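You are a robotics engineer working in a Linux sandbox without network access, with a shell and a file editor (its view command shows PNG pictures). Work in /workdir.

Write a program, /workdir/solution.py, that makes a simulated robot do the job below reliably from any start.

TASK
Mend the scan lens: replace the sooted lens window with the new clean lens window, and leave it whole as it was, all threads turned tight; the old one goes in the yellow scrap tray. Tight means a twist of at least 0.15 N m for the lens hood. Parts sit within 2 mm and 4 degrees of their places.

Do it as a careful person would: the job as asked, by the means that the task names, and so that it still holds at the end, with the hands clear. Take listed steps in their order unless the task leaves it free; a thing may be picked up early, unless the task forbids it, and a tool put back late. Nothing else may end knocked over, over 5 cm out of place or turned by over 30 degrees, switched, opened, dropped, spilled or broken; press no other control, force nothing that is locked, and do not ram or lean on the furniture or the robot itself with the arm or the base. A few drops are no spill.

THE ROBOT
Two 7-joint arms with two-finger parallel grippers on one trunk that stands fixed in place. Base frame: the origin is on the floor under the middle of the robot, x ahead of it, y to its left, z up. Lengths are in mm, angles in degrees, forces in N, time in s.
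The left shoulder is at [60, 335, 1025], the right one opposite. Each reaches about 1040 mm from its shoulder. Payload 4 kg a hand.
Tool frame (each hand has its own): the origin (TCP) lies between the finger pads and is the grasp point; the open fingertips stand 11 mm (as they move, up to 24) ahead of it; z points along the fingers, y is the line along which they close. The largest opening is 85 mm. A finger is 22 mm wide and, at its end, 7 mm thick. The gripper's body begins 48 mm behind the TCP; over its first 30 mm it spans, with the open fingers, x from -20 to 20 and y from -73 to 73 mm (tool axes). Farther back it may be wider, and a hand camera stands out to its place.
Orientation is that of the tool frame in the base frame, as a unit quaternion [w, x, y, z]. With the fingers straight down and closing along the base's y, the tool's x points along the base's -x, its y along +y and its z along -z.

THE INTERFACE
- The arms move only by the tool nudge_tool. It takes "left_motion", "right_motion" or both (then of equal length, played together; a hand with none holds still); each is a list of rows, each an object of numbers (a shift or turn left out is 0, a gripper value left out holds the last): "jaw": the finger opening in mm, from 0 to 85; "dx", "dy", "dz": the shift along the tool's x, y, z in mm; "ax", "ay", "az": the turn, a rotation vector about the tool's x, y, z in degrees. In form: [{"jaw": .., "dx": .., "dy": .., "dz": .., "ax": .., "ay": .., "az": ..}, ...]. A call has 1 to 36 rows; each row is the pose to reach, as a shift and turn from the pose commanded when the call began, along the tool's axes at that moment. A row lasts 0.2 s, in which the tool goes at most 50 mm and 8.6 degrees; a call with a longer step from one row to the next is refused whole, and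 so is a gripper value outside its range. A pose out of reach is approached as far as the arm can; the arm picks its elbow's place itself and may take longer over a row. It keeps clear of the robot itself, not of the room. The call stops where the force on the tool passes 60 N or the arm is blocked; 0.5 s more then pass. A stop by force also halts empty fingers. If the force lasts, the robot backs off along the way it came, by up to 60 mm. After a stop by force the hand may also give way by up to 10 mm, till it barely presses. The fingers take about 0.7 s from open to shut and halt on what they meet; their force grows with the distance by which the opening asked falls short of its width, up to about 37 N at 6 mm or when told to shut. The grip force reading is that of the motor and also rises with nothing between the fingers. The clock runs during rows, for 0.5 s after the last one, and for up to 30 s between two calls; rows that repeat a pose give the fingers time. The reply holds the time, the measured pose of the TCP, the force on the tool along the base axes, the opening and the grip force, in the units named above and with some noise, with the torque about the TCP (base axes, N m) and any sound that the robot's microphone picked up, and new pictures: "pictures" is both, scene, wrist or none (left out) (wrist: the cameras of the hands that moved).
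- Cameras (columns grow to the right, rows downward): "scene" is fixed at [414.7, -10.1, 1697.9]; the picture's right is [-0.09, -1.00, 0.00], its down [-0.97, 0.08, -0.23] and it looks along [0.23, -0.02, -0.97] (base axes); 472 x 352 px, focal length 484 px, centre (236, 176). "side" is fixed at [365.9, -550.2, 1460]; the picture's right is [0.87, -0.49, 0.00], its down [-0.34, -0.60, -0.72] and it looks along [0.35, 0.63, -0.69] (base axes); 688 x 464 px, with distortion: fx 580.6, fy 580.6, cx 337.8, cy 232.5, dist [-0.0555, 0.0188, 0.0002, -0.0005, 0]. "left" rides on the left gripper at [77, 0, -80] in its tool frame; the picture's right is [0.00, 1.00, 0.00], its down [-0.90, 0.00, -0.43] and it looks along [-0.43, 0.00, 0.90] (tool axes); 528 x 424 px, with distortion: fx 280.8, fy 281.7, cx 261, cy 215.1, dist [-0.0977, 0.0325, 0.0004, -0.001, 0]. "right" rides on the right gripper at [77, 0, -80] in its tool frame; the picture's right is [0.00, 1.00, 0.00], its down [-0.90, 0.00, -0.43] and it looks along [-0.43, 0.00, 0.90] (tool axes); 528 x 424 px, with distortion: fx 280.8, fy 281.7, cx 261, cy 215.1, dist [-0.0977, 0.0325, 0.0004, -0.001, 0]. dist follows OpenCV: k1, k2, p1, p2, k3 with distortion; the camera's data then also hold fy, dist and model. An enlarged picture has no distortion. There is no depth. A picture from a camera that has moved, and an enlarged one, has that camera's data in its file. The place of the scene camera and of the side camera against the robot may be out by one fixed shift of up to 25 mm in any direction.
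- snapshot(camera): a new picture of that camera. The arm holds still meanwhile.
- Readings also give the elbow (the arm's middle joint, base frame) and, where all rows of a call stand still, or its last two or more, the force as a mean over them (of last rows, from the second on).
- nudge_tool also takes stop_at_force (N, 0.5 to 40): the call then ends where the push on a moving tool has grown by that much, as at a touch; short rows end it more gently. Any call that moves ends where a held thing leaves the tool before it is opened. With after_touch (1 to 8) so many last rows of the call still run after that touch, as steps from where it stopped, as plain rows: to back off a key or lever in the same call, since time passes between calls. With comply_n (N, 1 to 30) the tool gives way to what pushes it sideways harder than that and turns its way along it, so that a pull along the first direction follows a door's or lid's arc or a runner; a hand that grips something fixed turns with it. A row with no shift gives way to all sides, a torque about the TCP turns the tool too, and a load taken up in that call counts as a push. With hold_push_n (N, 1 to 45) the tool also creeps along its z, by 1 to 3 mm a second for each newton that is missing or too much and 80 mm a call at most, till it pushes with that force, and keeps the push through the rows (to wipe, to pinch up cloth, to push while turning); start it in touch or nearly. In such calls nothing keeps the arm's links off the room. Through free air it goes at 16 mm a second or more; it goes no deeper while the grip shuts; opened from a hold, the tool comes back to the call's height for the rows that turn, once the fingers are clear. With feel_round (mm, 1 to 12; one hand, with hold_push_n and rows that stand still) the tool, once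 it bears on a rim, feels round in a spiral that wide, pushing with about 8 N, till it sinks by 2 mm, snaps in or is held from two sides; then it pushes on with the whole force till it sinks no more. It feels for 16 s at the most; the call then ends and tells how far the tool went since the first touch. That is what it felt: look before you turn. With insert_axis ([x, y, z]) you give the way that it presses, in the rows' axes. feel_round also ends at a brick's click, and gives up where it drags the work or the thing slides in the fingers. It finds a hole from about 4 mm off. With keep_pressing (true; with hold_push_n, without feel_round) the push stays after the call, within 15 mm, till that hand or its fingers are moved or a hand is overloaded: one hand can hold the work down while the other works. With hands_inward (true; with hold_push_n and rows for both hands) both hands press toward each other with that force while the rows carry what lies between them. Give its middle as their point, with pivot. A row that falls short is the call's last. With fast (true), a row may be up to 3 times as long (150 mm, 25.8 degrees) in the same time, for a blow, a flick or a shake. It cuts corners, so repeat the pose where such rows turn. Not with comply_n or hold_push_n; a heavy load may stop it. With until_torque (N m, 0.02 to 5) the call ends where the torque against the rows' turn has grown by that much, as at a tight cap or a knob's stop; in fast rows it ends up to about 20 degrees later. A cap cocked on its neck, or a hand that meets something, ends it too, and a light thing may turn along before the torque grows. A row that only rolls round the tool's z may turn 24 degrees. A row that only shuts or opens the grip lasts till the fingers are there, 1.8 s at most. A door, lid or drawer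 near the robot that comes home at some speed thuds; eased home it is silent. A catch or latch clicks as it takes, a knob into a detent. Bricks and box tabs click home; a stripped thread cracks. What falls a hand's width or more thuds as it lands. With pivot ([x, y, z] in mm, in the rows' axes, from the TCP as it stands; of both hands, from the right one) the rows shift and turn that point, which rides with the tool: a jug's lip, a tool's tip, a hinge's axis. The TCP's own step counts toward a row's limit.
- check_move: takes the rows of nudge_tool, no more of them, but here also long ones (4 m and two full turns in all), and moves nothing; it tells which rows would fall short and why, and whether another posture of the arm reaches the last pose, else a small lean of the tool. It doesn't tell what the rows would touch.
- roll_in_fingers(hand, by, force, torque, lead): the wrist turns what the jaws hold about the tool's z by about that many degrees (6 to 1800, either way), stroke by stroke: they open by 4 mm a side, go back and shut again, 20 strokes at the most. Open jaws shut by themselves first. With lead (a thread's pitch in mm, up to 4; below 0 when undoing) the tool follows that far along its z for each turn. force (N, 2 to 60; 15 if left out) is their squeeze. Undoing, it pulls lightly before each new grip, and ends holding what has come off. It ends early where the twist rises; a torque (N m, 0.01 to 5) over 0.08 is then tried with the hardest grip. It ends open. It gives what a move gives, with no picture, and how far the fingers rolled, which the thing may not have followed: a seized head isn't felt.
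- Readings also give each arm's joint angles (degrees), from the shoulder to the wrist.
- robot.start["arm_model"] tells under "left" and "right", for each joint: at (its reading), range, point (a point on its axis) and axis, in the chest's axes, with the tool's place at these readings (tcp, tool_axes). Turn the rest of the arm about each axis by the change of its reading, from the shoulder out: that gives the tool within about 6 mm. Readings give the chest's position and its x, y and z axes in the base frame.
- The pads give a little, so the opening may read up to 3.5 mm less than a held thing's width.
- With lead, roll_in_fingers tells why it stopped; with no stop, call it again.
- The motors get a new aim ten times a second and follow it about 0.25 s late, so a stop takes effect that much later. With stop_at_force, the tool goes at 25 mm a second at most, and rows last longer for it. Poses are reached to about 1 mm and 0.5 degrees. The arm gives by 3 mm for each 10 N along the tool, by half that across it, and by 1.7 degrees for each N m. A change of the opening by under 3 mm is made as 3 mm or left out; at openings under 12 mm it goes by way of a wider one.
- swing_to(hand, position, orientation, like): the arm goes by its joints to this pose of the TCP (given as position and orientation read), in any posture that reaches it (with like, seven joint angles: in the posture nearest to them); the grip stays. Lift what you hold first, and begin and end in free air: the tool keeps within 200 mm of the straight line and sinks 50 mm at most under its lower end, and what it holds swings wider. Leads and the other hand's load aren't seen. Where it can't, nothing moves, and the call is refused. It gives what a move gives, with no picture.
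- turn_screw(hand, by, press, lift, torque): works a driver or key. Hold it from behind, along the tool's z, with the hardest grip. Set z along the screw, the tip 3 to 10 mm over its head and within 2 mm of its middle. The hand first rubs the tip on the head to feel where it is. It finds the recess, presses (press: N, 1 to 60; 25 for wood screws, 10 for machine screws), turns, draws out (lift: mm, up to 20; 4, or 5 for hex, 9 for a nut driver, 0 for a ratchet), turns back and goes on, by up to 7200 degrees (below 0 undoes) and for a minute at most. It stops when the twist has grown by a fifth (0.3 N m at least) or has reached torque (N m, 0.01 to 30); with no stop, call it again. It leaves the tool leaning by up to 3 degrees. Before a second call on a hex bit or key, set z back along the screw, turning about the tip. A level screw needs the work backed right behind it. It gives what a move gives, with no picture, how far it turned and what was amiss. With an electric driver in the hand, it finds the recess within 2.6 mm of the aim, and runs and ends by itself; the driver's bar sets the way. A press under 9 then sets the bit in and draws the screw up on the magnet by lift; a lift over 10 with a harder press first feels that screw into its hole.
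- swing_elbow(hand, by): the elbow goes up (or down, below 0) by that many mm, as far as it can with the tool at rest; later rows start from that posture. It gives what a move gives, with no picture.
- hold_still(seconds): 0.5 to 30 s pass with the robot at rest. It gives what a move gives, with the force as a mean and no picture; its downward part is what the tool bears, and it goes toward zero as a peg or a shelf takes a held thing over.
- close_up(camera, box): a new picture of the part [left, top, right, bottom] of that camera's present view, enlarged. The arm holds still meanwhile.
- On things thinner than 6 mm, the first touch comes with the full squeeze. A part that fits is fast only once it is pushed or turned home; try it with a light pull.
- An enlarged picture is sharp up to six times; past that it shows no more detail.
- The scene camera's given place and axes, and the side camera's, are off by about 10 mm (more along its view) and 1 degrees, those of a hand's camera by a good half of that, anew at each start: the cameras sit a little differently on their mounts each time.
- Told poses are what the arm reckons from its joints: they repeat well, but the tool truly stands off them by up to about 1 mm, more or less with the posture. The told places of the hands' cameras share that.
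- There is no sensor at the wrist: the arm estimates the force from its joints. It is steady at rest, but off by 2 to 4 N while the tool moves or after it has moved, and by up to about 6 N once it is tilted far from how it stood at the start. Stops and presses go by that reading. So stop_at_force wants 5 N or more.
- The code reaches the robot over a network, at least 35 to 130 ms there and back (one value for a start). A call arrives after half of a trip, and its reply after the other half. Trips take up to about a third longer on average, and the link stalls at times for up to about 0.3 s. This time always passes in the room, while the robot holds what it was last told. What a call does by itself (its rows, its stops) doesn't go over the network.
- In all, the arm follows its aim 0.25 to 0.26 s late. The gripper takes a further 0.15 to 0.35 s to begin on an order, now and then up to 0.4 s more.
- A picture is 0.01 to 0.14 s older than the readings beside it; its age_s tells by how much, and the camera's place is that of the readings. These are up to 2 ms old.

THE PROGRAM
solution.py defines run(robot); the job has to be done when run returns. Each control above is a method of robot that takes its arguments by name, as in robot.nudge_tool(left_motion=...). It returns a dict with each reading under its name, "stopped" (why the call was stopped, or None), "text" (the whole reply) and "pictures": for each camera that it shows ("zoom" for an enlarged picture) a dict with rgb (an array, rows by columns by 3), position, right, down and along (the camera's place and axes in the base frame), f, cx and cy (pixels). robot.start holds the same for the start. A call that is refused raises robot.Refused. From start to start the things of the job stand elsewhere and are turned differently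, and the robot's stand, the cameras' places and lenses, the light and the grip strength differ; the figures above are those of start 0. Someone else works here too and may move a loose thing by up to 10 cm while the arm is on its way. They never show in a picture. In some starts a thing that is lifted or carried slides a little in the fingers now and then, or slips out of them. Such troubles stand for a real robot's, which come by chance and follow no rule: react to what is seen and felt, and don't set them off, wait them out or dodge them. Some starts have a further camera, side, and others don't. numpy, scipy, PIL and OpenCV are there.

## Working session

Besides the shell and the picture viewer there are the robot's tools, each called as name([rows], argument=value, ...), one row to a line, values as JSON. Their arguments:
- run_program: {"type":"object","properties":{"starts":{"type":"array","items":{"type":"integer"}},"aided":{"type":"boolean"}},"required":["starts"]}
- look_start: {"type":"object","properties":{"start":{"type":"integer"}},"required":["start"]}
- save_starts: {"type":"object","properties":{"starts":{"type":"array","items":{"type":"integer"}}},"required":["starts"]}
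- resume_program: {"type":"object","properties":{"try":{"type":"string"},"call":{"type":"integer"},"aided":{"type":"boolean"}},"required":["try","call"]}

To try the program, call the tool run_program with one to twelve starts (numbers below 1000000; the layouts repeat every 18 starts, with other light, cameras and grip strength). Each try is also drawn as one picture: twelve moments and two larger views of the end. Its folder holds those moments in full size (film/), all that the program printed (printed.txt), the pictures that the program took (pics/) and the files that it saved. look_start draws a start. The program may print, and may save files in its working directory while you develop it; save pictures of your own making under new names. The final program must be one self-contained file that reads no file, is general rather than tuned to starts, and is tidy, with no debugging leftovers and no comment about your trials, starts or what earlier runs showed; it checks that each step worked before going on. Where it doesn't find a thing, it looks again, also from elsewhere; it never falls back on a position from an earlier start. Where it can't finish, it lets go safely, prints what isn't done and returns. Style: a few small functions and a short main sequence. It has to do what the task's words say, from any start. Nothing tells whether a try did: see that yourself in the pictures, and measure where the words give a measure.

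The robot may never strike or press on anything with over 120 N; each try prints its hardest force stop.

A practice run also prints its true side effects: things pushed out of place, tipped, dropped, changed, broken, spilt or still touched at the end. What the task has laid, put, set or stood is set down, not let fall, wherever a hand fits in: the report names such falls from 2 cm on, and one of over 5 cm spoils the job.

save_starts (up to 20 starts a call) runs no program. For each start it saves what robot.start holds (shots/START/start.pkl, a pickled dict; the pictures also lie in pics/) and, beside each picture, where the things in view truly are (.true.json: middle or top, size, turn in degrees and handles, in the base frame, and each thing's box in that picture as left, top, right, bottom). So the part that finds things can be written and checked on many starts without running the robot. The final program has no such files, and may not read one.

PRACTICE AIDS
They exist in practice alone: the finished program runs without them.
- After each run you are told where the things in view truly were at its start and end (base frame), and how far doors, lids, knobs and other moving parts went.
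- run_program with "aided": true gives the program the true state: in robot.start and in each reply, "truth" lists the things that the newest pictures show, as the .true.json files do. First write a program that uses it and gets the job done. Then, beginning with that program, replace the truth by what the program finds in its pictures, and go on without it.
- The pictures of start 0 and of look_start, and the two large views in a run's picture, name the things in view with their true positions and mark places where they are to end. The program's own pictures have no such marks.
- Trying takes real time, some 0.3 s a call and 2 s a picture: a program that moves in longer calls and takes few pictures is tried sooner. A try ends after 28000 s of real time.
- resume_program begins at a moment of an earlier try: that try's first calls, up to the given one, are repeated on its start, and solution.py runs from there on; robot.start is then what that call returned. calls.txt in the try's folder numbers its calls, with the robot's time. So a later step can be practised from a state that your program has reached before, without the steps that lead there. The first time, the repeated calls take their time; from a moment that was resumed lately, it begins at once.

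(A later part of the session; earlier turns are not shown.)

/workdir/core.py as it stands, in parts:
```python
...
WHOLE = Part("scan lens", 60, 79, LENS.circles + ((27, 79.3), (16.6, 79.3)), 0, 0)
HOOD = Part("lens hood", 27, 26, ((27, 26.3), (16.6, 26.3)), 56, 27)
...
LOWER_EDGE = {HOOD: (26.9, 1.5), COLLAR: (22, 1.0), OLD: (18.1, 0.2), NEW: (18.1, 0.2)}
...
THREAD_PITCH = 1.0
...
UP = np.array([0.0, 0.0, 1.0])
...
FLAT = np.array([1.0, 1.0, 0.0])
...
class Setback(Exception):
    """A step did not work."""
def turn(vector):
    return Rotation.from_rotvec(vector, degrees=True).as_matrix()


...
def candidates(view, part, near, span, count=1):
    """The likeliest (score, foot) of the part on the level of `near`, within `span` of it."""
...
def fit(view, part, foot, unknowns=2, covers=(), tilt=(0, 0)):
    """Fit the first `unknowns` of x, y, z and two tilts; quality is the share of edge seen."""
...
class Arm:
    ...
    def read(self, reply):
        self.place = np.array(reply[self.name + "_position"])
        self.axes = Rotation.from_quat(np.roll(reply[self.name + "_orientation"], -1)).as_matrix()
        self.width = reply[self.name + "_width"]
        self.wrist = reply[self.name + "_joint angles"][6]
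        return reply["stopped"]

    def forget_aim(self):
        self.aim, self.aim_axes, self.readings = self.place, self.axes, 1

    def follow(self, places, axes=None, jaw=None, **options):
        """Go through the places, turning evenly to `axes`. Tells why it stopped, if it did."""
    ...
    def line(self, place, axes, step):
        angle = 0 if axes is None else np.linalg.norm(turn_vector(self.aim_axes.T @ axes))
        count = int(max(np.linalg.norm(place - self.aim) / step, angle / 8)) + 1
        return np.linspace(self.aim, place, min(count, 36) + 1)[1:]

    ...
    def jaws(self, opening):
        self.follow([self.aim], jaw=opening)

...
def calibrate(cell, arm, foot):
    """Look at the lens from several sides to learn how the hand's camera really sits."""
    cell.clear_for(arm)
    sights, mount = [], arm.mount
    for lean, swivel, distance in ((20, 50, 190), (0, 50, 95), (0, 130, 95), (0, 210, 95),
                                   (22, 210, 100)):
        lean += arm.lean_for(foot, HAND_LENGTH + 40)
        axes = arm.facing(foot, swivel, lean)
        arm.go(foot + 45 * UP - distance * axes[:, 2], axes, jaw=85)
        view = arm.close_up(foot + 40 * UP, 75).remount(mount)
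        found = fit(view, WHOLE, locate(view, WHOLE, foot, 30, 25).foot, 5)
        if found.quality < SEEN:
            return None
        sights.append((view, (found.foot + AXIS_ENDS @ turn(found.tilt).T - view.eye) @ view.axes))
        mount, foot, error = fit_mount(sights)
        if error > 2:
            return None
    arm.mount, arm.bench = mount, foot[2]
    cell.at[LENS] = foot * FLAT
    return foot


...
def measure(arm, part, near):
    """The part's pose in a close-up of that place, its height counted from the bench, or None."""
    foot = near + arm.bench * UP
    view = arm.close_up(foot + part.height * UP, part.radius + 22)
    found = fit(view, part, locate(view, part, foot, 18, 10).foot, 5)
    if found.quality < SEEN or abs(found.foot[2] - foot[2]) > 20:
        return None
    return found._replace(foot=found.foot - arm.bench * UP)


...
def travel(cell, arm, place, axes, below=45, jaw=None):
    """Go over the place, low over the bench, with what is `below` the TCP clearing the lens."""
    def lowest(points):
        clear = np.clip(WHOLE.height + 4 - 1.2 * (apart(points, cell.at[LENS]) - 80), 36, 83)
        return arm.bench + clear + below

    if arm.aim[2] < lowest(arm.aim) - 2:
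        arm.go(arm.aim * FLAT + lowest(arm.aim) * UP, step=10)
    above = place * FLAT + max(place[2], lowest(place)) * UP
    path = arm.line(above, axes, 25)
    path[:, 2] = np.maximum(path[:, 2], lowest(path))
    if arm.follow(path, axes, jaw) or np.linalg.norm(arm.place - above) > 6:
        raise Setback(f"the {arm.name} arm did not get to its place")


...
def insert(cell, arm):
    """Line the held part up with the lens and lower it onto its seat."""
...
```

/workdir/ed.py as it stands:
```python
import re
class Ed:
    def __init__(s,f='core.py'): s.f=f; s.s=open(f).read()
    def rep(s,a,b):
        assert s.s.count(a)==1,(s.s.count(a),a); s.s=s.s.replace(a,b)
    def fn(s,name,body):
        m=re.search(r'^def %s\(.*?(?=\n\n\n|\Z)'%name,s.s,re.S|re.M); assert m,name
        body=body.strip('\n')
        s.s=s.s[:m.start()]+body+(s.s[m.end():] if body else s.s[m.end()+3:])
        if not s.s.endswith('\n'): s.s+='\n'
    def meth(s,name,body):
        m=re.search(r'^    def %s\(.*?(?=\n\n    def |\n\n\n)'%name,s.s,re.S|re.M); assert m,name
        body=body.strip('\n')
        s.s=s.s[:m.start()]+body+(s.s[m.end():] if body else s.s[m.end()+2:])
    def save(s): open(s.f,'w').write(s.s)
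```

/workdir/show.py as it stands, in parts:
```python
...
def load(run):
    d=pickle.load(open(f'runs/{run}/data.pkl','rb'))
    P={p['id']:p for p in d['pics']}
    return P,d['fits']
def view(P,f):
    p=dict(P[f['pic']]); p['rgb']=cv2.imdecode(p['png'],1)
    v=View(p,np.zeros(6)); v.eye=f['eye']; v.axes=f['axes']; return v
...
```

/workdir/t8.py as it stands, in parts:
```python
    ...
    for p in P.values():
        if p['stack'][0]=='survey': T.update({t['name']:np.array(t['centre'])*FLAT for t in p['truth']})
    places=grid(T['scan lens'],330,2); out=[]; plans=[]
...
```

```bash
cd /workdir && sed -n 325,410p core.py; sed -i "s/for t in p\['truth'\]})/for t in p['truth'] if 'centre' in t})/" t8.py; python3 t8.py 013_start{0,2,4,6,7,9,16,3,5}; nproc
```

```text
        return stopped

    def line(self, place, axes, step):
        angle = 0 if axes is None else np.linalg.norm(turn_vector(self.aim_axes.T @ axes))
        count = int(max(np.linalg.norm(place - self.aim) / step, angle / 8)) + 1
        return np.linspace(self.aim, place, min(count, 36) + 1)[1:]

    def go(self, place, axes=None, jaw=None, step=40):
        if self.follow(self.line(place, axes, step), axes, jaw):
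            raise Setback(f"the {self.name} arm was stopped on its way")

    def feel(self, place, force, step=2.0):
        """Go slowly to the place; True if the hand met something before."""
        return bool(self.follow(self.line(place, None, step), stop_at_force=force))

    def jaws(self, opening):
        self.follow([self.aim], jaw=opening)

    def holds(self, part):
        return abs(self.width - 2 * part.radius) < 4

    def shut_on(self, part):
        self.jaws(2 * part.radius - 14)
        if not self.holds(part):
            raise Setback(f"the fingers missed the {part.name}")

    def roll(self, sense, torque):
        """Screw on (sense 1) or off (-1) for a while, then unwind. Tells why it stopped."""
        axis, axes, wrist = self.aim * FLAT, self.aim_axes, self.wrist
        stopped = self.read(self.robot.roll_in_fingers(
            hand=self.name, by=1800 * sense, force=25, torque=torque, lead=THREAD_PITCH * sense))
        self.forget_aim()
        place = axis + self.place * UP
        for angle in np.linspace(self.wrist - wrist, 0, 3):
            self.go(place, axes @ turn(angle * UP))
        return stopped or ""

    def distance(self, place):
        return apart(place, self.shoulder)

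    def facing(self, place, swivel=50, lean=0):
        """Tool axes for work at a place: leaning outward, the camera `swivel` off the near side."""
        out = place - self.shoulder
        heading = turn(UP * np.degrees(np.arctan2(out[1], out[0])))
        return heading @ turn([0, -lean, 0]) @ turn(UP * self.side * swivel) @ FINGERS_DOWN

    def lean_for(self, place, length=HAND_LENGTH):
        """The lean that brings a place out of upright reach well within reach."""
        return np.degrees(np.arcsin(np.clip((self.distance(place) - REACH + 15) / length, 0, 0.7)))

    def rise(self, x=500, y=290):
        """Go up out of the way, to where the camera overlooks the bench."""
        place = np.array([x, self.side * y, HIGH])
        if np.linalg.norm(place - self.place) > 10:
            if self.bench is not None and self.place[2] < self.bench + 110:
                self.go(self.aim * FLAT + (self.bench + 120) * UP, step=20)
            self.go(place, turn(UP * self.side * y / 12) @ FINGERS_DOWN)

    def settle(self):
        self.read(self.robot.hold_still(seconds=0.5))

    def snapshot(self):
        return View(self.robot.snapshot(camera=self.name)["pictures"][self.name], self.mount)

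    def close_up(self, place, radius):
        """An enlarged picture of what lies within `radius` of the place."""
        self.settle()
        point = ((place - self.place) @ self.axes - self.camera_place) @ self.camera_axes
        point = (point - self.mount[:3]) @ turn(self.mount[3:])
        size = np.array(self.camera["rgb"].shape[1::-1])
        half = np.clip(radius * self.camera["f"] / max(point[2], 1), 36, size[1] / 2)
        middle = np.clip(to_pixels(self.camera, point), half, size - half)
        box = np.r_[middle - half, middle + half].round().astype(int).tolist()
        return View(self.robot.close_up(camera=self.name, box=box)["pictures"]["zoom"], self.mount)


# ---------------------------------------------------------------- finding things

class Cell:
    """The two arms and where each thing's foot was last seen, its height counted from the bench."""

    def __init__(self, robot):
        self.arms = [Arm(robot, "left"), Arm(robot, "right")]
        self.at = {}

    def nearest(self, *places):
2
```

View /tmp/m.png

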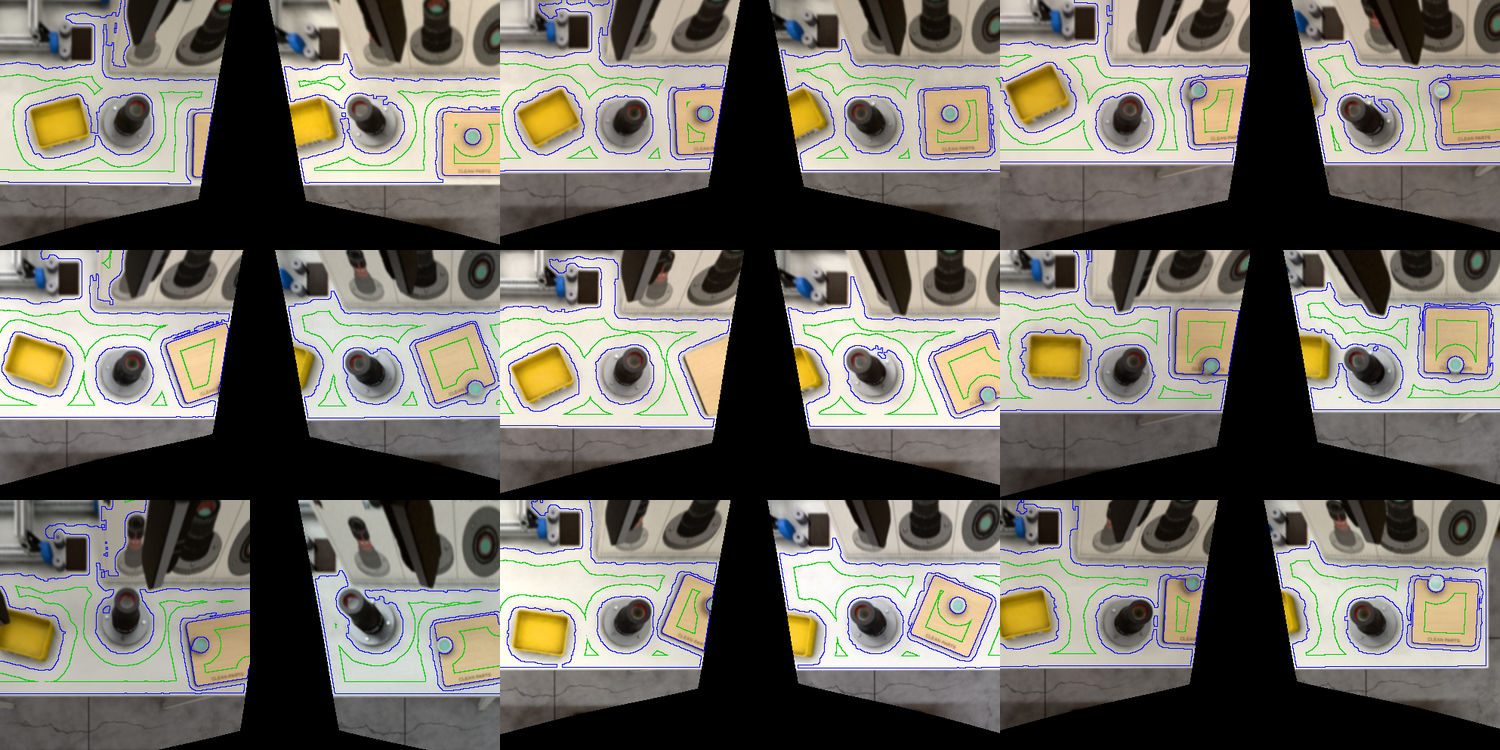

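```bash
cd /workdir && grep -h -i "reach" runs/013_start*/log.txt | sed 's/  */ /g' | cut -c1-330 | awk 'NR%6==1' | head -24; echo; grep -c -i "out of reach" runs/013_start*/log.txt; echo; grep -h "roll_" runs/013_start{0,2,4,6}/log.txt | sed 's/  */ /g' | cut -c1-400 | head -30
```

```text
[66 228s] . nudge r [659.6, -28.1, 823.9] z [0. 0.] w 67.5 F [-1.7, -0.2, -0.5] j 46.9 -175.6 right hand out of reach, approached as far as the arm can: row 5 (row 5: joint 7 at its end (1 is at the shoulder); short by 0.0 mm and 6.0 degrees)
[74 238s] . nudge r [592.2, -99.0, 835.4] z [ 0.1 -0.1] w 53.5 F [0.0, -1.0, -0.1] j 75.2 -175.4 right hand out of reach, approached as far as the arm can: row 1 (row 1: joint 7 at its end (1 is at the shoulder); short by 15.0 mm and 3.0 degrees)
[68 229s] . nudge r [608.6, -119.5, 849.0] z [ 0.3 -0.2] w 54.1 F [1.4, 1.0, -1.0] j 72.9 -175.2 right hand out of reach, approached as far as the arm can: row 1 (row 1: joint 7 at its end (1 is at the shoulder); short by 24.0 mm and 4.0 degrees)
[74 234s] . nudge r [611.5, -120.0, 847.9] z [ 0.1 -0.2] w 54.1 F [-1.7, -1.1, 0.2] j 71.9 -175.2 right hand out of reach, approached as far as the arm can: row 1 (row 1: joint 7 at its end (1 is at the shoulder); short by 22.0 mm and 4.0 degrees)
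[192 465s] . nudge r [617.7, -6.1, 819.3] z [ 0.3 -0.1] w 67.9 F [-0.2, -0.9, -1.6] j 57.6 -175.5 right hand out of reach, approached as far as the arm can: row 6 (row 6: joint 7 at its end (1 is at the shoulder); short by 0.0 mm and 8.0 degrees)
[248 682s] . nudge r [649.1, -11.1, 848.2] z [-0. 0.1] w 53.9 F [0.6, 0.9, -0.3] j 45.9 -175.5 right hand out of reach, approached as far as the arm can: row 1 (row 1: joint 7 at its end (1 is at the shoulder); short by 9.0 mm and 2.0 degrees)
[70 224s] . nudge r [614.0, -11.7, 824.2] z [ 0.2 -0.1] w 66.9 F [0.8, -0.1, 1.4] j 58.9 -175.4 right hand out of reach, approached as far as the arm can: row 5 (row 5: joint 7 at its end (1 is at the shoulder); short by 0.0 mm and 6.0 degrees)
[79 233s] . nudge r [614.3, -12.1, 849.6] z [ 0.2 -0.1] w 54.1 F [0.6, -0.1, -0.7] j 57.3 -175.6 right hand out of reach, approached as far as the arm can: row 1 (row 1: joint 7 at its end (1 is at the shoulder); short by 16.0 mm and 7.0 degrees)
[70 243s] . nudge r [631.2, -58.7, 831.7] z [ 0.6 -0.1] w 54.1 F [2.0, -0.9, 1.0] j 58.0 175.3 right hand out of reach, approached as far as the arm can: row 1 (row 1: joint 7 at its end (1 is at the shoulder); short by 0.0 mm and 8.0 degrees)
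[277 750s] . nudge r [668.4, -55.4, 861.6] z [ 0.5 -0.2] w 73.9 F [0.8, -2.0, 1.0] j 46.2 -175.1 right hand out of reach, approached as far as the arm can: row 1 (row 1: joint 7 at its end (1 is at the shoulder); short by 7.0 mm and 7.0 degrees)
[367 848s] . nudge r [587.0, -136.9, 1010.8] z [0. 0.3] w 73.9 F [0.6, 0.2, 1.7] j 63.4 -175.1 right hand out of reach, approached as far as the arm can: row 3 (row 3: joint 6, 7 at its end (1 is at the shoulder); short by 13.0 mm and 1.0 degrees)

runs/013_start0/log.txt:0
runs/013_start1/log.txt:11
runs/013_start14/log.txt:10
runs/013_start16/log.txt:0
runs/013_start2/log.txt:0
runs/013_start3/log.txt:15
runs/013_start4/log.txt:0
runs/013_start5/log.txt:10
runs/013_start6/log.txt:0
runs/013_start7/log.txt:0
runs/013_start8/log.txt:15
runs/013_start9/log.txt:0

[56 136s] . roll_ l {'by': -1800, 'force': 25, 'torque': 0.3, 'lead': -1.0} [658.2, 22.7, 823.1] z [0.7 1. ] w 66.8 F [0.1, 0.0, 0.7] j 46.0 -158.7 fingers rolled: -840.0 strokes: 5
[63 184s] . roll_ l {'by': -1800, 'force': 25, 'torque': 0.3, 'lead': -1.0} [658.0, 22.7, 824.9] z [-0. -0.2] w 66.8 F [0.4, -0.9, 2.1] j 44.8 -5.2 fingers rolled: -308.0 strokes: 4 stopped: the twist at the wrist rose to the torque asked for
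[70 227s] . roll_ l {'by': -1800, 'force': 25, 'torque': 0.3, 'lead': -1.0} [657.6, 23.0, 826.8] z [-0.1 -0.4] w 68.1 F [-0.5, -1.1, 0.8] j 45.0 -2.7 fingers rolled: -301.0 strokes: 4 stopped: the twist at the wrist rose to the torque asked for
[228 490s] . roll_ l {'by': 1800, 'force': 25, 'torque': 0.3, 'lead': 1.0} [658.8, 22.4, 824.2] z [ 0.4 -0.3] w 66.8 F [0.3, -1.1, 0.2] j 44.7 157.9 fingers rolled: 760.0 strokes: 5
[232 535s] . roll_ l {'by': 1800, 'force': 25, 'torque': 0.3, 'lead': 1.0} [657.9, 22.6, 825.4] z [-0.3 -0. ] w 66.8 F [0.2, -1.4, 0.0] j 43.7 83.7 fingers rolled: 361.0 strokes: 4 stopped: the twist at the wrist rose to the torque asked for
[58 135s] . roll_ l {'by': -1800, 'force': 25, 'torque': 0.3, 'lead': -1.0} [626.0, 21.5, 821.9] z [ 0.9 -0.6] w 68.1 F [1.2, 1.4, -0.1] j 57.8 -159.4 fingers rolled: -840.0 strokes: 5
[65 181s] . roll_ l {'by': -1800, 'force': 25, 'torque': 0.3, 'lead': -1.0} [625.7, 21.6, 823.8] z [ 0.1 -0.1] w 68.1 F [1.4, 0.8, -0.2] j 55.2 -13.1 fingers rolled: -307.0 strokes: 4 stopped: the twist at the wrist rose to the torque asked for
[186 397s] . roll_ l {'by': 1800, 'force': 25, 'torque': 0.3, 'lead': 1.0} [626.4, 21.2, 820.0] z [ 0.3 -0.1] w 68.1 F [-0.1, 1.0, 0.4] j 54.7 162.6 fingers rolled: 770.0 strokes: 5
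[190 443s] . roll_ l {'by': 1800, 'force': 25, 'torque': 0.3, 'lead': 1.0} [625.9, 21.5, 819.5] z [-0.2 -0.1] w 66.9 F [-0.8, 0.8, 1.1] j 54.6 69.3 fingers rolled: 346.0 strokes: 4 stopped: the twist at the wrist rose to the torque asked for
[53 136s] . roll_ l {'by': -1800, 'force': 25, 'torque': 0.3, 'lead': -1.0} [655.3, 85.3, 821.6] z [-0.5 -0.7] w 67.8 F [0.4, -1.9, -1.5] j 56.1 -163.6 fingers rolled: -850.0 strokes: 5
[60 183s] . roll_ l {'by': -1800, 'force': 25, 'torque': 0.3, 'lead': -1.0} [654.8, 85.5, 822.6] z [-0.1 -0.3] w 67.2 F [-1.5, -1.6, -0.3] j 55.6 -16.1 fingers rolled: -317.0 strokes: 4 stopped: the twist at the wrist rose to the torque asked for
[67 204s] . roll_ l {'by': -1800, 'force': 25, 'torque': 0.3, 'lead': -1.0} [654.4, 85.3, 822.5] z [-0.3 -0.1] w 67.2 F [-1.1, -1.5, -3.0] j 54.6 105.6 fingers rolled: -2.0 strokes: 2 stopped: the twist at the wrist rose to the torque asked for
[203 438s] . roll_ l {'by': 1800, 'force': 25, 'torque': 0.3, 'lead': 1.0} [654.3, 85.3, 820.7] z [0.1 0.1] w 66.9 F [-0.4, -2.4, -0.9] j 55.1 162.8 fingers rolled: 770.0 strokes: 5
[207 482s] . roll_ l {'by': 1800, 'force': 25, 'torque': 0.3, 'lead': 1.0} [654.0, 84.9, 820.0] z [-0.2 0. ] w 67.2 F [-0.6, -0.8, -0.5] j 55.1 73.2 fingers rolled: 346.0 strokes: 4 stopped: the twist at the wrist rose to the torque asked for
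[58 136s] . roll_ l {'by': -1800, 'force': 25, 'torque': 0.3, 'lead': -1.0} [617.5, 45.9, 823.0] z [0.8 1. ] w 68.0 F [1.6, -0.2, -1.1] j 62.7 -162.2 fingers rolled: -850.0 strokes: 5
[65 184s] . roll_ l {'by': -1800, 'force': 25, 'torque': 0.3, 'lead': -1.0} [617.1, 45.9, 825.6] z [ 0.1 -0. ] w 68.0 F [0.4, 0.4, -0.8] j 61.2 -14.2 fingers rolled: -317.0 strokes: 4 stopped: the twist at the wrist rose to the torque asked for
[186 401s] . roll_ l {'by': 1800, 'force': 25, 'torque': 0.3, 'lead': 1.0} [617.5, 45.9, 820.6] z [ 0.3 -0.2] w 68.0 F [-0.7, 0.6, -1.0] j 60.7 159.8 fingers rolled: 770.0 strokes: 5
[190 445s] . roll_ l {'by': 1800, 'force': 25, 'torque': 0.3, 'lead': 1.0} [618.0, 45.8, 820.5] z [-0.1 0.2] w 67.2 F [1.2, 0.2, -1.2] j 60.3 69.0 fingers rolled: 346.0 strokes: 4 stopped: the twist at the wrist rose to the torque asked for
```

```bash
cd /workdir && cat e9.py; sed -n 1,400p runs/013_start0/log.txt | sed 's/  */ /g' | cut -c1-200 | sed -n 40,130p
```

```text
np.set_printoptions(suppress=True, precision=1)
def tr(robot, cam):
    r = robot.snapshot(camera=cam)
    T=truth(r); w=T.get('sooted lens window')
    return (w['centre'][2], w['tilt']) if w else None, T['scan lens']['centre']
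def run(robot):
    A = Arm(robot,'left'); p0,R0=A.p.copy(),A.R.copy()
    for off in (1.0,1.8):
      for mode in ('twist','plain','slow'):
        s=''
        for ang in (60,150,240,330):
            o=off*np.array([np.cos(np.radians(ang)),np.sin(np.radians(ang)),0])
            A.go(p0+o+[0,0,1])
            if mode=='twist': A.go(p0+o+[0,0,14],R0@rz(-90),step=10)
            elif mode=='slow': A.go(p0+o+[0,0,14],step=1.2)
            else: A.go(p0+o+[0,0,14],step=8)
            s+=str(tr(robot,'left')[0])
            A.go(p0+[0,0,11],R0)
            A.go(p0,step=2,stop_at_force=7)
            if A.p[2]>p0[2]+1.5:
                s+='jam%.1f'%(A.p[2]-p0[2])
                A.nudge([{},{}],hold_push_n=7,feel_round=3); A.sync(); s+='>%.1f'%(A.p[2]-p0[2])
                A.go(p0,R0,step=2,stop_at_force=7)
        print(off,mode,s,tr(robot,'left')[1])
 [ -5.78 -28.53 250.49]]) (pic12 [[ -3.19 -17.75 219.07]
 [ -3.01 10.11 161.45]]) (pic15 [[ -1.82 -14.52 206.72]
 [ -1.75 13.04 148.95]]) (pic18 [[ -1.83 -14.35 205.97]
 [ -1.79 13.55 148.36]]) (pic21 [[ -7.41 -5.18 212.79]
 [ 4.73 1.33 150.28]])) -> ([ 2.65 -5.42 13.33 -0.1 0.11 0.01] [658.35 23.86 739.59] 0.49) 
[21 27s] calibrate -> [658.35 23.86 739.59] 
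[21 27s] calibrate right [658.35 23.86 739.59]
[22 32s] . nudge l [500.4, 290.7, 1060.7] z [0.2 0. ] w 85.3 F [0.0, -0.7, 0.4] j 81.1 144.3
[23 34s] . nudge r [603.4, -10.1, 962.6] z [17.1 9.8] w 85.3 F [1.0, -1.2, 0.8] j 78.0 111.0
[25 36s] fit pic25 scan lens+ [663.18 17.72 736.41] 5 -> ([663.06 17.52 736.35] [-0.34 0.17 0. ] 0.87) err [ 4.06 -6.48 -3.65]
[25 36s] fit_mount ((pic25 [[-11.76 -63.36 303.54]
 [ 5.47 -24.47 255.71]])) -> ([-0. 0. 0. -0.03 0.24 0.17] [663.71 18.92 736.75] 0.10) 
[26 38s] . nudge r [664.4, 17.1, 877.0] z [0.5 0.3] w 85.3 F [0.5, -0.5, 0.0] j 28.0 123.4
[28 39s] fit pic28 scan lens+ [662.23 18.99 736.57] 5 -> ([662.42 18.86 736.96] [-0.21 -0.42 0. ] 0.86) err [ 3.42 -5.14 -3.04]
[28 39s] fit_mount ((pic25 [[-11.76 -63.36 303.54]
 [ 5.47 -24.47 255.71]]) (pic28 [[ -0.93 -22.01 216.52]
 [ -0.05 5.57 158.77]])) -> ([ 0.99 2.2 -2.78 0.38 0.51 -0.06] [662.3 20.86 739.82] 0.29) 
[29 43s] . nudge r [662.1, 20.0, 879.8] z [0.7 0.3] w 85.3 F [0.5, -1.1, -0.5] j 28.7 45.7
[31 44s] fit pic31 scan lens+ [657.38 20.23 739.39] 5 -> ([657.56 20.23 739.38] [-0.01 -0.21 0. ] 0.84) err [-1.44 -3.77 -0.62]
[31 44s] fit_mount ((pic25 [[-11.76 -63.36 303.54]
 [ 5.47 -24.47 255.71]]) (pic28 [[ -0.93 -22.01 216.52]
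 [ -0.05 5.57 158.77]]) (pic31 [[ -9.17 -18.65 221.66]
 [ -8.22 8.13 163.54]])) -> ([ 2.9 -1.27 -3.92 0.36 0.42 -0.03] [659.58 23.55 739.1 ] 0.31) 
[32 48s] . nudge r [659.1, 22.8, 878.8] z [0.5 0.1] w 85.3 F [0.2, 0.6, 0.6] j 29.0 -31.4
[34 49s] fit pic34 scan lens+ [659.54 23.52 738.86] 5 -> ([659.75 23.5 738.59] [-0.07 -0.38 0. ] 0.81) err [ 0.75 -0.5 -1.41]
[34 49s] fit_mount ((pic25 [[-11.76 -63.36 303.54]
 [ 5.47 -24.47 255.71]]) (pic28 [[ -0.93 -22.01 216.52]
 [ -0.05 5.57 158.77]]) (pic31 [[ -9.17 -18.65 221.66]
 [ -8.22 8.13 163.54]]) (pic34 [[ -5.57 -14.87 223.17]
 [ -5.37 12.08 165.12]])) -> ([ 2.94 -1.38 -4.16 0.32 0.41 -0.02] [659.6 23.54 739.2 ] 0.35) 
[35 52s] . nudge r [626.8, 2.8, 876.3] z [18.9 11.1] w 85.3 F [0.5, -0.9, -0.2] j 82.4 -44.7
[37 53s] fit pic37 scan lens+ [659.5 23.4 739.03] 5 -> ([659.41 23.67 739.28] [0.29 0.08 0. ] 0.86) err [ 0.41 -0.33 -0.72]
[37 53s] fit_mount ((pic25 [[-11.76 -63.36 303.54]
 [ 5.47 -24.47 255.71]]) (pic28 [[ -0.93 -22.01 216.52]
 [ -0.05 5.57 158.77]]) (pic31 [[ -9.17 -18.65 221.66]
 [ -8.22 8.13 163.54]]) (pic34 [[ -5.57 -14.87 223.17]
 [ -5.37 12.08 165.12]]) (pic37 [[ -0.81 -7.06 229.16]
 [-12.1 -1.37 166.42]])) -> ([ 2.65 -1.4 -3.94 0.34 0.49 -0.18] [659.57 23.55 738.98] 0.34) 
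[37 53s] calibrate -> [659.57 23.55 738.98] 
[37 53s] find_tray 
[38 58s] . nudge r [560.2, -159.9, 1060.8] z [ 0.2 -0.3] w 85.3 F [0.0, 0.5, -0.2] j 61.1 121.6
[39 60s] . nudge l [559.9, 159.8, 1059.8] z [-0.1 0.2] w 85.3 F [0.1, 0.3, 0.3] j 61.6 139.2
[40 60s] tray_in pic40 [659.57 23.55 739.59] -> [651.57 193.55 739.59] 
[40 60s] find_part clean window
[41 60s] looks_like pic41 clean window [689.57 1.55 742.59] -> False 
[41 60s] looks_like pic41 clean window [1011.57 229.55 742.59] -> False 
[41 60s] looks_like pic41 clean window [ 951.57 -222.45 742.59] -> True 
[43 61s] fit pic43 clean window [ 923.51 -207.09 761.27] 5 -> ([ 906.34 -193.33 774.49] [1.72 0.22 0. ] 0.39) err [287.34 36.67 28.49]
[43 61s] looks_like pic41 clean window [839.57 179.55 742.59] -> False 
[43 61s] looks_like pic41 clean window [ 977.57 -124.45 742.59] -> False 
[43 61s] looks_like pic41 clean window [1003.57 -140.45 742.59] -> False 
[43 61s] looks_like pic41 clean window [661.07 20.55 795.59] -> False 
[44 61s] looks_like pic44 clean window [ 621.57 -230.45 741.98] -> True 
[46 63s] fit pic46 clean window [ 622.14 -230.94 742.06] 5 -> ([ 621.98 -230.6 742.62] [ 0.82 -0.17 0. ] 0.85) err [ 2.98 -0.6 -3.38]
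[46 63s] find_part -> True 
[48 63s] take_off lens hood
[48 63s] grasp left lens hood
[49 64s] . nudge r [499.9, -290.2, 1060.1] z [-0.1 0. ] w 85.3 F [0.6, -0.3, 0.5] j 80.0 120.4
[50 67s] . nudge l [660.3, 23.5, 867.7] z [0.1 0.2] w 74.4 F [-0.2, 0.3, 2.1] j 39.8 123.7
[52 68s] fit pic52 lens hood [657.76 23.9 793.28] 5 -> ([657.72 23.84 793.32] [-0.14 0.1 0. ] 0.72) err [-1.28 -0.16 0.32]
[53 70s] . nudge l [658.2, 24.0, 846.6] z [0.2 0.2] w 74.4 F [-1.1, -1.0, 2.1] j 42.8 123.1
[54 71s] . nudge l {'stop_at_force': 10} [657.5, 23.9, 820.3] z [-0.1 -0.2] w 74.4 F [-0.3, -0.3, 0.9] j 45.0 122.9
[55 73s] . nudge l [657.9, 22.8, 821.1] z [ 0.1 -0.4] w 54.1 F [0.4, -1.2, 1.7] j 45.0 122.9
[55 73s] unscrew left
[56 136s] . roll_ l {'by': -1800, 'force': 25, 'torque': 0.3, 'lead': -1.0} [658.2, 22.7, 823.1] z [0.7 1. ] w 66.8 F [0.1, 0.0, 0.7] j 46.0 -158.7 fingers rolled: -840.0 strokes: 5
[56 136s] TRUE lens hood [659.0, 24.0, 808.0] tilt 0 yaw 27.0
[57 137s] . nudge l [658.1, 23.6, 823.7] z [-0. -0.3] w 66.8 F [0.2, -2.0, 1.0] j 46.2 -140.2
[58 142s] . nudge l [657.9, 25.0, 823.3] z [-0.1 -0.5] w 66.8 F [-0.3, -0.3, 1.1] j 45.5 -10.1
[59 146s] . nudge l [657.3, 24.0, 823.6] z [ 0.1 -0.3] w 66.8 F [-0.5, -0.9, 1.0] j 44.8 120.2
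[60 147s] . nudge l [657.9, 22.7, 824.0] z [ 0.1 -0.4] w 53.6 F [1.4, -3.5, 1.0] j 44.8 120.2
[61 149s] . nudge l [657.9, 22.7, 824.0] z [-0. -0.6] w 53.6 F [2.2, -4.4, -5.0] j 44.6 120.3
[62 150s] . nudge l [657.9, 22.7, 824.0] z [ 0.1 -0.4] w 53.6 F [-0.3, -3.5, 2.0] j 44.7 120.2
[63 184s] . roll_ l {'by': -1800, 'force': 25, 'torque': 0.3, 'lead': -1.0} [658.0, 22.7, 824.9] z [-0. -0.2] w 66.8 F [0.4, -0.9, 2.1] j 44.8 -5.2 fingers rolled: -308.0 strokes: 4 stopped: the twist
[64 185s] . nudge l [657.8, 23.2, 825.1] z [-0.1 -0.2] w 66.8 F [0.9, -1.2, 2.2] j 44.8 3.7
[65 188s] . nudge l [658.0, 23.5, 824.8] z [-0. -0.3] w 66.8 F [-0.3, -1.2, 1.0] j 44.6 61.9
[66 190s] . nudge l [658.5, 23.3, 825.4] z [ 0.1 -0.3] w 67.1 F [-0.2, -1.9, 0.6] j 44.2 120.2
[67 191s] . nudge l [657.9, 22.7, 826.0] z [ 0.1 -0.4] w 53.6 F [2.0, -4.1, 0.9] j 44.5 120.1
[68 193s] . nudge l [657.8, 22.9, 829.5] z [-0. -0.5] w 53.6 F [0.4, -3.9, -0.4] j 44.2 120.2
[68 193s] TRUE lens hood [659.0, 24.0, 813.0] tilt 0 yaw -27.0
[69 194s] . nudge l [658.0, 22.9, 825.7] z [ 0.1 -0.4] w 53.6 F [0.2, -2.1, 2.3] j 44.4 120.1
[69 194s] TRUE lens hood [659.0, 24.0, 809.0] tilt 0 yaw -27.0
[70 227s] . roll_ l {'by': -1800, 'force': 25, 'torque': 0.3, 'lead': -1.0} [657.6, 23.0, 826.8] z [-0.1 -0.4] w 68.1 F [-0.5, -1.1, 0.8] j 45.0 -2.7 fingers rolled: -301.0 strokes: 4 stopped: the twi
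[71 228s] . nudge l [657.7, 23.1, 827.1] z [ 0. -0.4] w 68.1 F [-0.2, -1.3, 1.1] j 44.9 6.5
[72 230s] . nudge l [657.9, 23.0, 826.8] z [ 0.4 -0.6] w 68.1 F [0.1, -1.1, 0.4] j 45.3 63.2
[73 233s] . nudge l [657.6, 23.5, 827.0] z [ 0.3 -0.4] w 68.1 F [-0.3, -1.4, 0.8] j 45.0 120.1
[74 234s] . nudge l [657.6, 22.2, 827.3] z [ 0.3 -0.4] w 54.1 F [0.6, -1.4, 1.3] j 44.8 120.0
[75 236s] . nudge l [657.5, 22.7, 830.9] z [ 0.2 -0.5] w 54.1 F [0.1, -3.2, -0.8] j 44.6 120.1
[75 236s] TRUE lens hood [659.0, 24.0, 812.0] tilt 0 yaw -79.0
[75 236s] park left (left)
[75 236s] free_place lens hood (left) -> [563.57 -64.45 0. ] 
[75 236s] set_down left [563.57 -64.45 0. ] 
```

```bash
cd /workdir && cat runs/014_start0/printed.txt | cut -c1-250; ls runs/014_start0/pics | head -60 | tr '\n' ' '; cat mont.py
```

```text
1.0 twist (814.0, 10)(815.0, 7)(803.0, 0)jam9.0>0.1(803.0, 0) [659.0, 23.0, 770.0]
1.0 plain (815.0, 7)(814.0, 9)(803.0, 0)(803.0, 0) [659.0, 23.0, 770.0]
1.0 slow (803.0, 0)(803.0, 0)(803.0, 0)(803.0, 0) [659.0, 23.0, 770.0]
1.8 twist (803.0, 0)(803.0, 0)(815.0, 8)(814.0, 11) [659.0, 23.0, 770.0]
1.8 plain (813.0, 11)jam6.2>-0.2(815.0, 8)jam4.1>-0.1(815.0, 8)(803.0, 0) [659.0, 23.0, 770.0]
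1.8 slow (814.0, 9)jam4.5>-0.2(815.0, 7)(803.0, 0)(809.0, 3) [659.0, 23.0, 770.0]
110_left.json 110_left.png 116_left.json 116_left.png 121_left.json 121_left.png 129_left.json 129_left.png 132_left.json 132_left.png 135_left.json 135_left.png 141_left.json 141_left.png 146_left.json 146_left.png 151_left.json 151_left.png 154_left.json 154_left.png 157_left.json 157_left.png 163_left.json 163_left.png 168_left.json 168_left.png 173_left.json 173_left.png 177_left.json 177_left.png 180_left.json 180_left.png 185_left.json 185_left.png 191_left.json 191_left.png 196_left.json 196_left.png 199_left.json 199_left.png 203_left.json 203_left.png 210_left.json 210_left.png 218_left.json 218_left.png 223_left.json 223_left.png 226_left.json 226_left.png 229_left.json 229_left.png 237_left.json 237_left.png 242_left.json 242_left.png 247_left.json 247_left.png 250_left.json 250_left.png import sys
from PIL import Image
def mont(files,out,cols,w,h):
    rows=(len(files)+cols-1)//cols
    M=Image.new('RGB',(cols*w,rows*h))
    for i,f in enumerate(files):
        im=Image.open(f).convert('RGB') if isinstance(f,str) else f
        s=min(w/im.width,h/im.height)
        M.paste(im.resize((int(im.width*s),int(im.height*s)),Image.LANCZOS),((i%cols)*w,(i//cols)*h))
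    M.save(out)
if __name__=='__main__':
    mont(sys.argv[5:],sys.argv[1],int(sys.argv[2]),int(sys.argv[3]),int(sys.argv[4]))
```

```bash
cd /workdir && cp core.py core_013.py && cat > /tmp/ed1.py <<'EOF'
from ed import Ed
e=Ed('core.py')
e.rep('self.wrist = reply[self.name + "_joint angles"][6]','self.wrist = self.side * reply[self.name + "_joint angles"][6]')
e.fn('locate','''
def locate(view, part, foot, span, depth, more_circles=()):
    """Search for the part within `span` across and `depth` in height, and fit its pose."""
    sight = foot + part.height * UP - view.eye
    levels = np.linspace(-depth, depth, 2 * int(depth * part.radius / abs(sight[2])) + 3)
    found = [candidates(view, part, foot + sight * z / sight[2], span)[0] for z in levels]
    model = part._replace(circles=part.circles + more_circles)
    fits = [fit(view, model, foot, 5) for _, foot in sorted(found, key=lambda c: -c[0])[:5]]
    return max(fits, key=lambda f: f.quality)
''')
e.meth('go','''
    def go(self, place, axes=None, jaw=None, step=40):
        self.go_through(self.line(place, axes, step), axes, jaw)

    def go_through(self, places, axes=None, jaw=None):
        if self.follow(places, axes, jaw) or np.linalg.norm(self.place - places[-1]) > 8:
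            raise Setback(f"the {self.name} arm did not get to its place")
''')
e.meth('roll','''
    def roll(self, sense, torque):
        """Screw on (sense 1) or off (-1) for a while, then unwind. Tells why it stopped."""
        axis, axes, wrist = self.aim * FLAT, self.aim_axes, self.wrist
        stopped = self.read(self.robot.roll_in_fingers(
            hand=self.name, by=1800 * sense, force=25, torque=torque, lead=THREAD_PITCH * sense))
        self.forget_aim()
        self.jaws(2 * HOOD.radius + 14)
        place = axis + self.place * UP
        for angle in np.linspace(self.wrist - wrist, 0, 3):
            self.go(place, axes @ turn(angle * UP))
        if "nothing" in (stopped or ""):
            raise Setback("the fingers lost the lens hood")
        return stopped or ""
''')
e.rep('found = fit(view, WHOLE, locate(view, WHOLE, foot, 30, 25).foot, 5)','found = locate(view, WHOLE, foot, 30, 25)')
e.rep('found = fit(view, part, locate(view, part, foot, 18, 10).foot, 5)','found = locate(view, part, foot, 18, 10)')
e.rep('''    if arm.follow(path, axes, jaw) or np.linalg.norm(arm.place - above) > 6:
        raise Setback(f"the {arm.name} arm did not get to its place")
''','''    arm.go_through(path, axes, jaw)
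''')
e.save()
EOF
python3 - <<'EOF'
import sys; sys.path.insert(0,'/workdir')
exec(open('/tmp/ed1.py').read())
EOF
cat > t9.py <<'EOF'
from show import *
import glob, collections
from multiprocessing import Pool
V={'a':((27,26.3),(16.6,26.3)),'b':((27,26.3),(17.2,26.3)),'c':((27,26.3),(16.9,26.3)),'d':((27,25.8),(17.2,26.3)),'e':((26.7,26.3),(17.2,26.3)),'f':((26.7,26.3),(16.6,25.8)),'g':((27,26.3),(16.6,25.8))}
def job(r):
    cv2.setNumThreads(1)
    P,F=load(r); last={f['pic']:f for f in F}; out=[]
    for f in last.values():
        st=f['stack'][-1]
        if f['part']!='lens hood': continue
        v=view(P,f); p=P[f['pic']]
        t=[t for t in p['truth'] if t['name']=='lens hood']
        if st=='carry': true=-27*UP
        else:
            if not t: continue
            true=np.r_[t[0]['centre'][:2],t[0]['foot_top_z'][0]]
            if np.linalg.norm(true-f['res'][0])>5: continue
        res={}
        for k,c in V.items():
            m=HOOD._replace(circles=c+((LOWER_EDGE[HOOD],) if st=='carry' else ()))
            s=f['res'][0]+26*UP-v.eye; s/=s[2]
            x=max((fit(v,m,f['res'][0]+s*z,5) for z in(-3,0,3)),key=lambda f:f.quality)
            res[k]=np.r_[x.foot-true,np.linalg.norm(x.tilt),x.quality]
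        out.append((r,f['pic'],st if st in('carry','find_part') else 'near',true[2]>780,res))
    return out
if __name__=='__main__':
    with Pool(2) as pool: R=sum(pool.map(job,[r.split('/')[1] for r in sorted(glob.glob('runs/013*/data.pkl'))]),[])
    G=collections.defaultdict(list)
    for x in R: G[x[2],x[3]].append(x)
    for k,g in sorted(G.items()):
        print(k,len(g),[(x[0][9:],x[1]) for x in sorted(g,key=lambda x:x[4]['a'][4])[:3]])
        for j in V:
            E=np.array([x[4][j] for x in g]); print('   ',j,'mean',E.mean(0),'sd',E.std(0),'qmin %.2f'%E[:,4].min())
EOF
python3 t9.py
```

```text
('carry', np.False_) 18 [('0', 210), ('9', 163), ('6', 168)]
    a mean [ 0.2   0.29 -1.72  0.63  0.72] sd [0.99 0.8  2.07 0.33 0.09] qmin 0.63
    b mean [ 0.37  0.29 -1.84  0.58  0.82] sd [0.96 0.81 2.05 0.2  0.05] qmin 0.72
    c mean [-0.08  0.25 -1.37  0.66  0.79] sd [0.98 0.8  2.18 0.25 0.05] qmin 0.73
    d mean [ 0.2   0.27 -1.55  0.64  0.75] sd [0.99 0.8  2.04 0.32 0.05] qmin 0.64
    e mean [ 0.11  0.27 -1.46  0.43  0.83] sd [0.94 0.8  2.06 0.27 0.06] qmin 0.69
    f mean [ 0.13  0.28 -1.42  1.02  0.89] sd [0.96 0.81 2.04 0.45 0.04] qmin 0.83
    g mean [ 0.33  0.29 -1.85  0.78  0.85] sd [1.   0.82 2.03 0.3  0.03] qmin 0.81
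('find_part', np.False_) 1 [('7', 80)]
    a mean [-1.21 -1.25  0.1   0.09  0.93] sd [0. 0. 0. 0. 0.] qmin 0.93
    b mean [-1.21 -1.31  0.13  0.1   0.83] sd [0. 0. 0. 0. 0.] qmin 0.83
    c mean [-1.13 -1.41 -0.13  0.16  0.57] sd [0. 0. 0. 0. 0.] qmin 0.57
    d mean [-1.18 -1.39  0.42  0.16  0.75] sd [0. 0. 0. 0. 0.] qmin 0.75
    e mean [-2.07  0.47  3.58  0.34  0.76] sd [0. 0. 0. 0. 0.] qmin 0.76
    f mean [-2.26  0.91  4.28  0.2   0.96] sd [0. 0. 0. 0. 0.] qmin 0.96
    g mean [-1.25 -1.27  0.18  0.2   0.96] sd [0. 0. 0. 0. 0.] qmin 0.96
('find_part', np.True_) 10 [('8', 239), ('3', 223), ('3', 217)]
    a mean [-0.62 -1.09 -0.08  0.3   0.77] sd [1.02 0.44 0.81 0.44 0.11] qmin 0.44
    b mean [ 0.5  -2.28 -1.92  0.67  0.84] sd [1.01 0.45 0.87 0.08 0.16] qmin 0.36
    c mean [-0.51 -1.19 -0.29  0.9   0.77] sd [1.07 0.5  0.92 0.17 0.13] qmin 0.38
    d mean [-0.1  -1.79 -0.75  0.62  0.79] sd [1.1  0.49 1.52 0.27 0.13] qmin 0.40
    e mean [-1.27 -0.48  1.12  0.77  0.76] sd [0.96 0.31 0.93 0.11 0.12] qmin 0.40
    f mean [-2.57  0.86  3.57  1.17  0.91] sd [1.17 0.45 0.98 0.41 0.04] qmin 0.80
    g mean [-0.52 -1.23 -0.01  1.17  0.91] sd [1.16 0.46 0.97 0.41 0.04] qmin 0.80
('near', np.False_) 9 [('6', 161), ('9', 156), ('8', 188)]
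    a mean [-0.52  0.26  0.37  0.37  0.79] sd [0.49 0.85 0.51 0.11 0.04] qmin 0.73
    b mean [-0.47  0.25  0.26  0.16  0.89] sd [0.49 0.85 0.5  0.07 0.04] qmin 0.82
    c mean [-0.6   0.23  0.51  0.3   0.9 ] sd [0.5  0.91 0.58 0.14 0.08] qmin 0.75
    d mean [-0.38  0.31  0.53  0.28  0.92] sd [0.5  0.87 0.49 0.09 0.05] qmin 0.85
    e mean [-1.03 -0.04  1.5   0.42  0.79] sd [0.56 0.85 0.47 0.31 0.02] qmin 0.75
    f mean [-1.14 -0.12  1.77  0.25  1.  ] sd [0.58 0.84 0.47 0.11 0.  ] qmin 1.00
    g mean [-0.49  0.27  0.28  0.25  1.  ] sd [0.5  0.87 0.5  0.11 0.  ] qmin 1.00
('near', np.True_) 40 [('3', 183), ('6', 178), ('6', 199)]
    a mean [-0.66  0.17  0.3   0.38  0.72] sd [0.64 0.74 0.67 0.45 0.04] qmin 0.65
    b mean [-0.43  0.27 -0.16  1.07  0.89] sd [0.6  0.75 0.69 0.16 0.03] qmin 0.82
    c mean [-0.87  0.14  0.5   1.22  0.93] sd [0.62 0.76 0.67 0.14 0.02] qmin 0.88
    d mean [-0.47  0.29  0.37  0.96  0.78] sd [0.6  0.75 0.7  0.19 0.05] qmin 0.68
    e mean [-1.2   0.09  1.14  1.15  0.76] sd [0.62 0.8  0.67 0.15 0.05] qmin 0.65
    f mean [-1.4   0.04  1.54  0.89  0.93] sd [0.64 0.81 0.66 0.4  0.03] qmin 0.88
    g mean [-0.59  0.23  0.15  0.84  0.94] sd [0.62 0.74 0.69 0.42 0.04] qmin 0.88
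```

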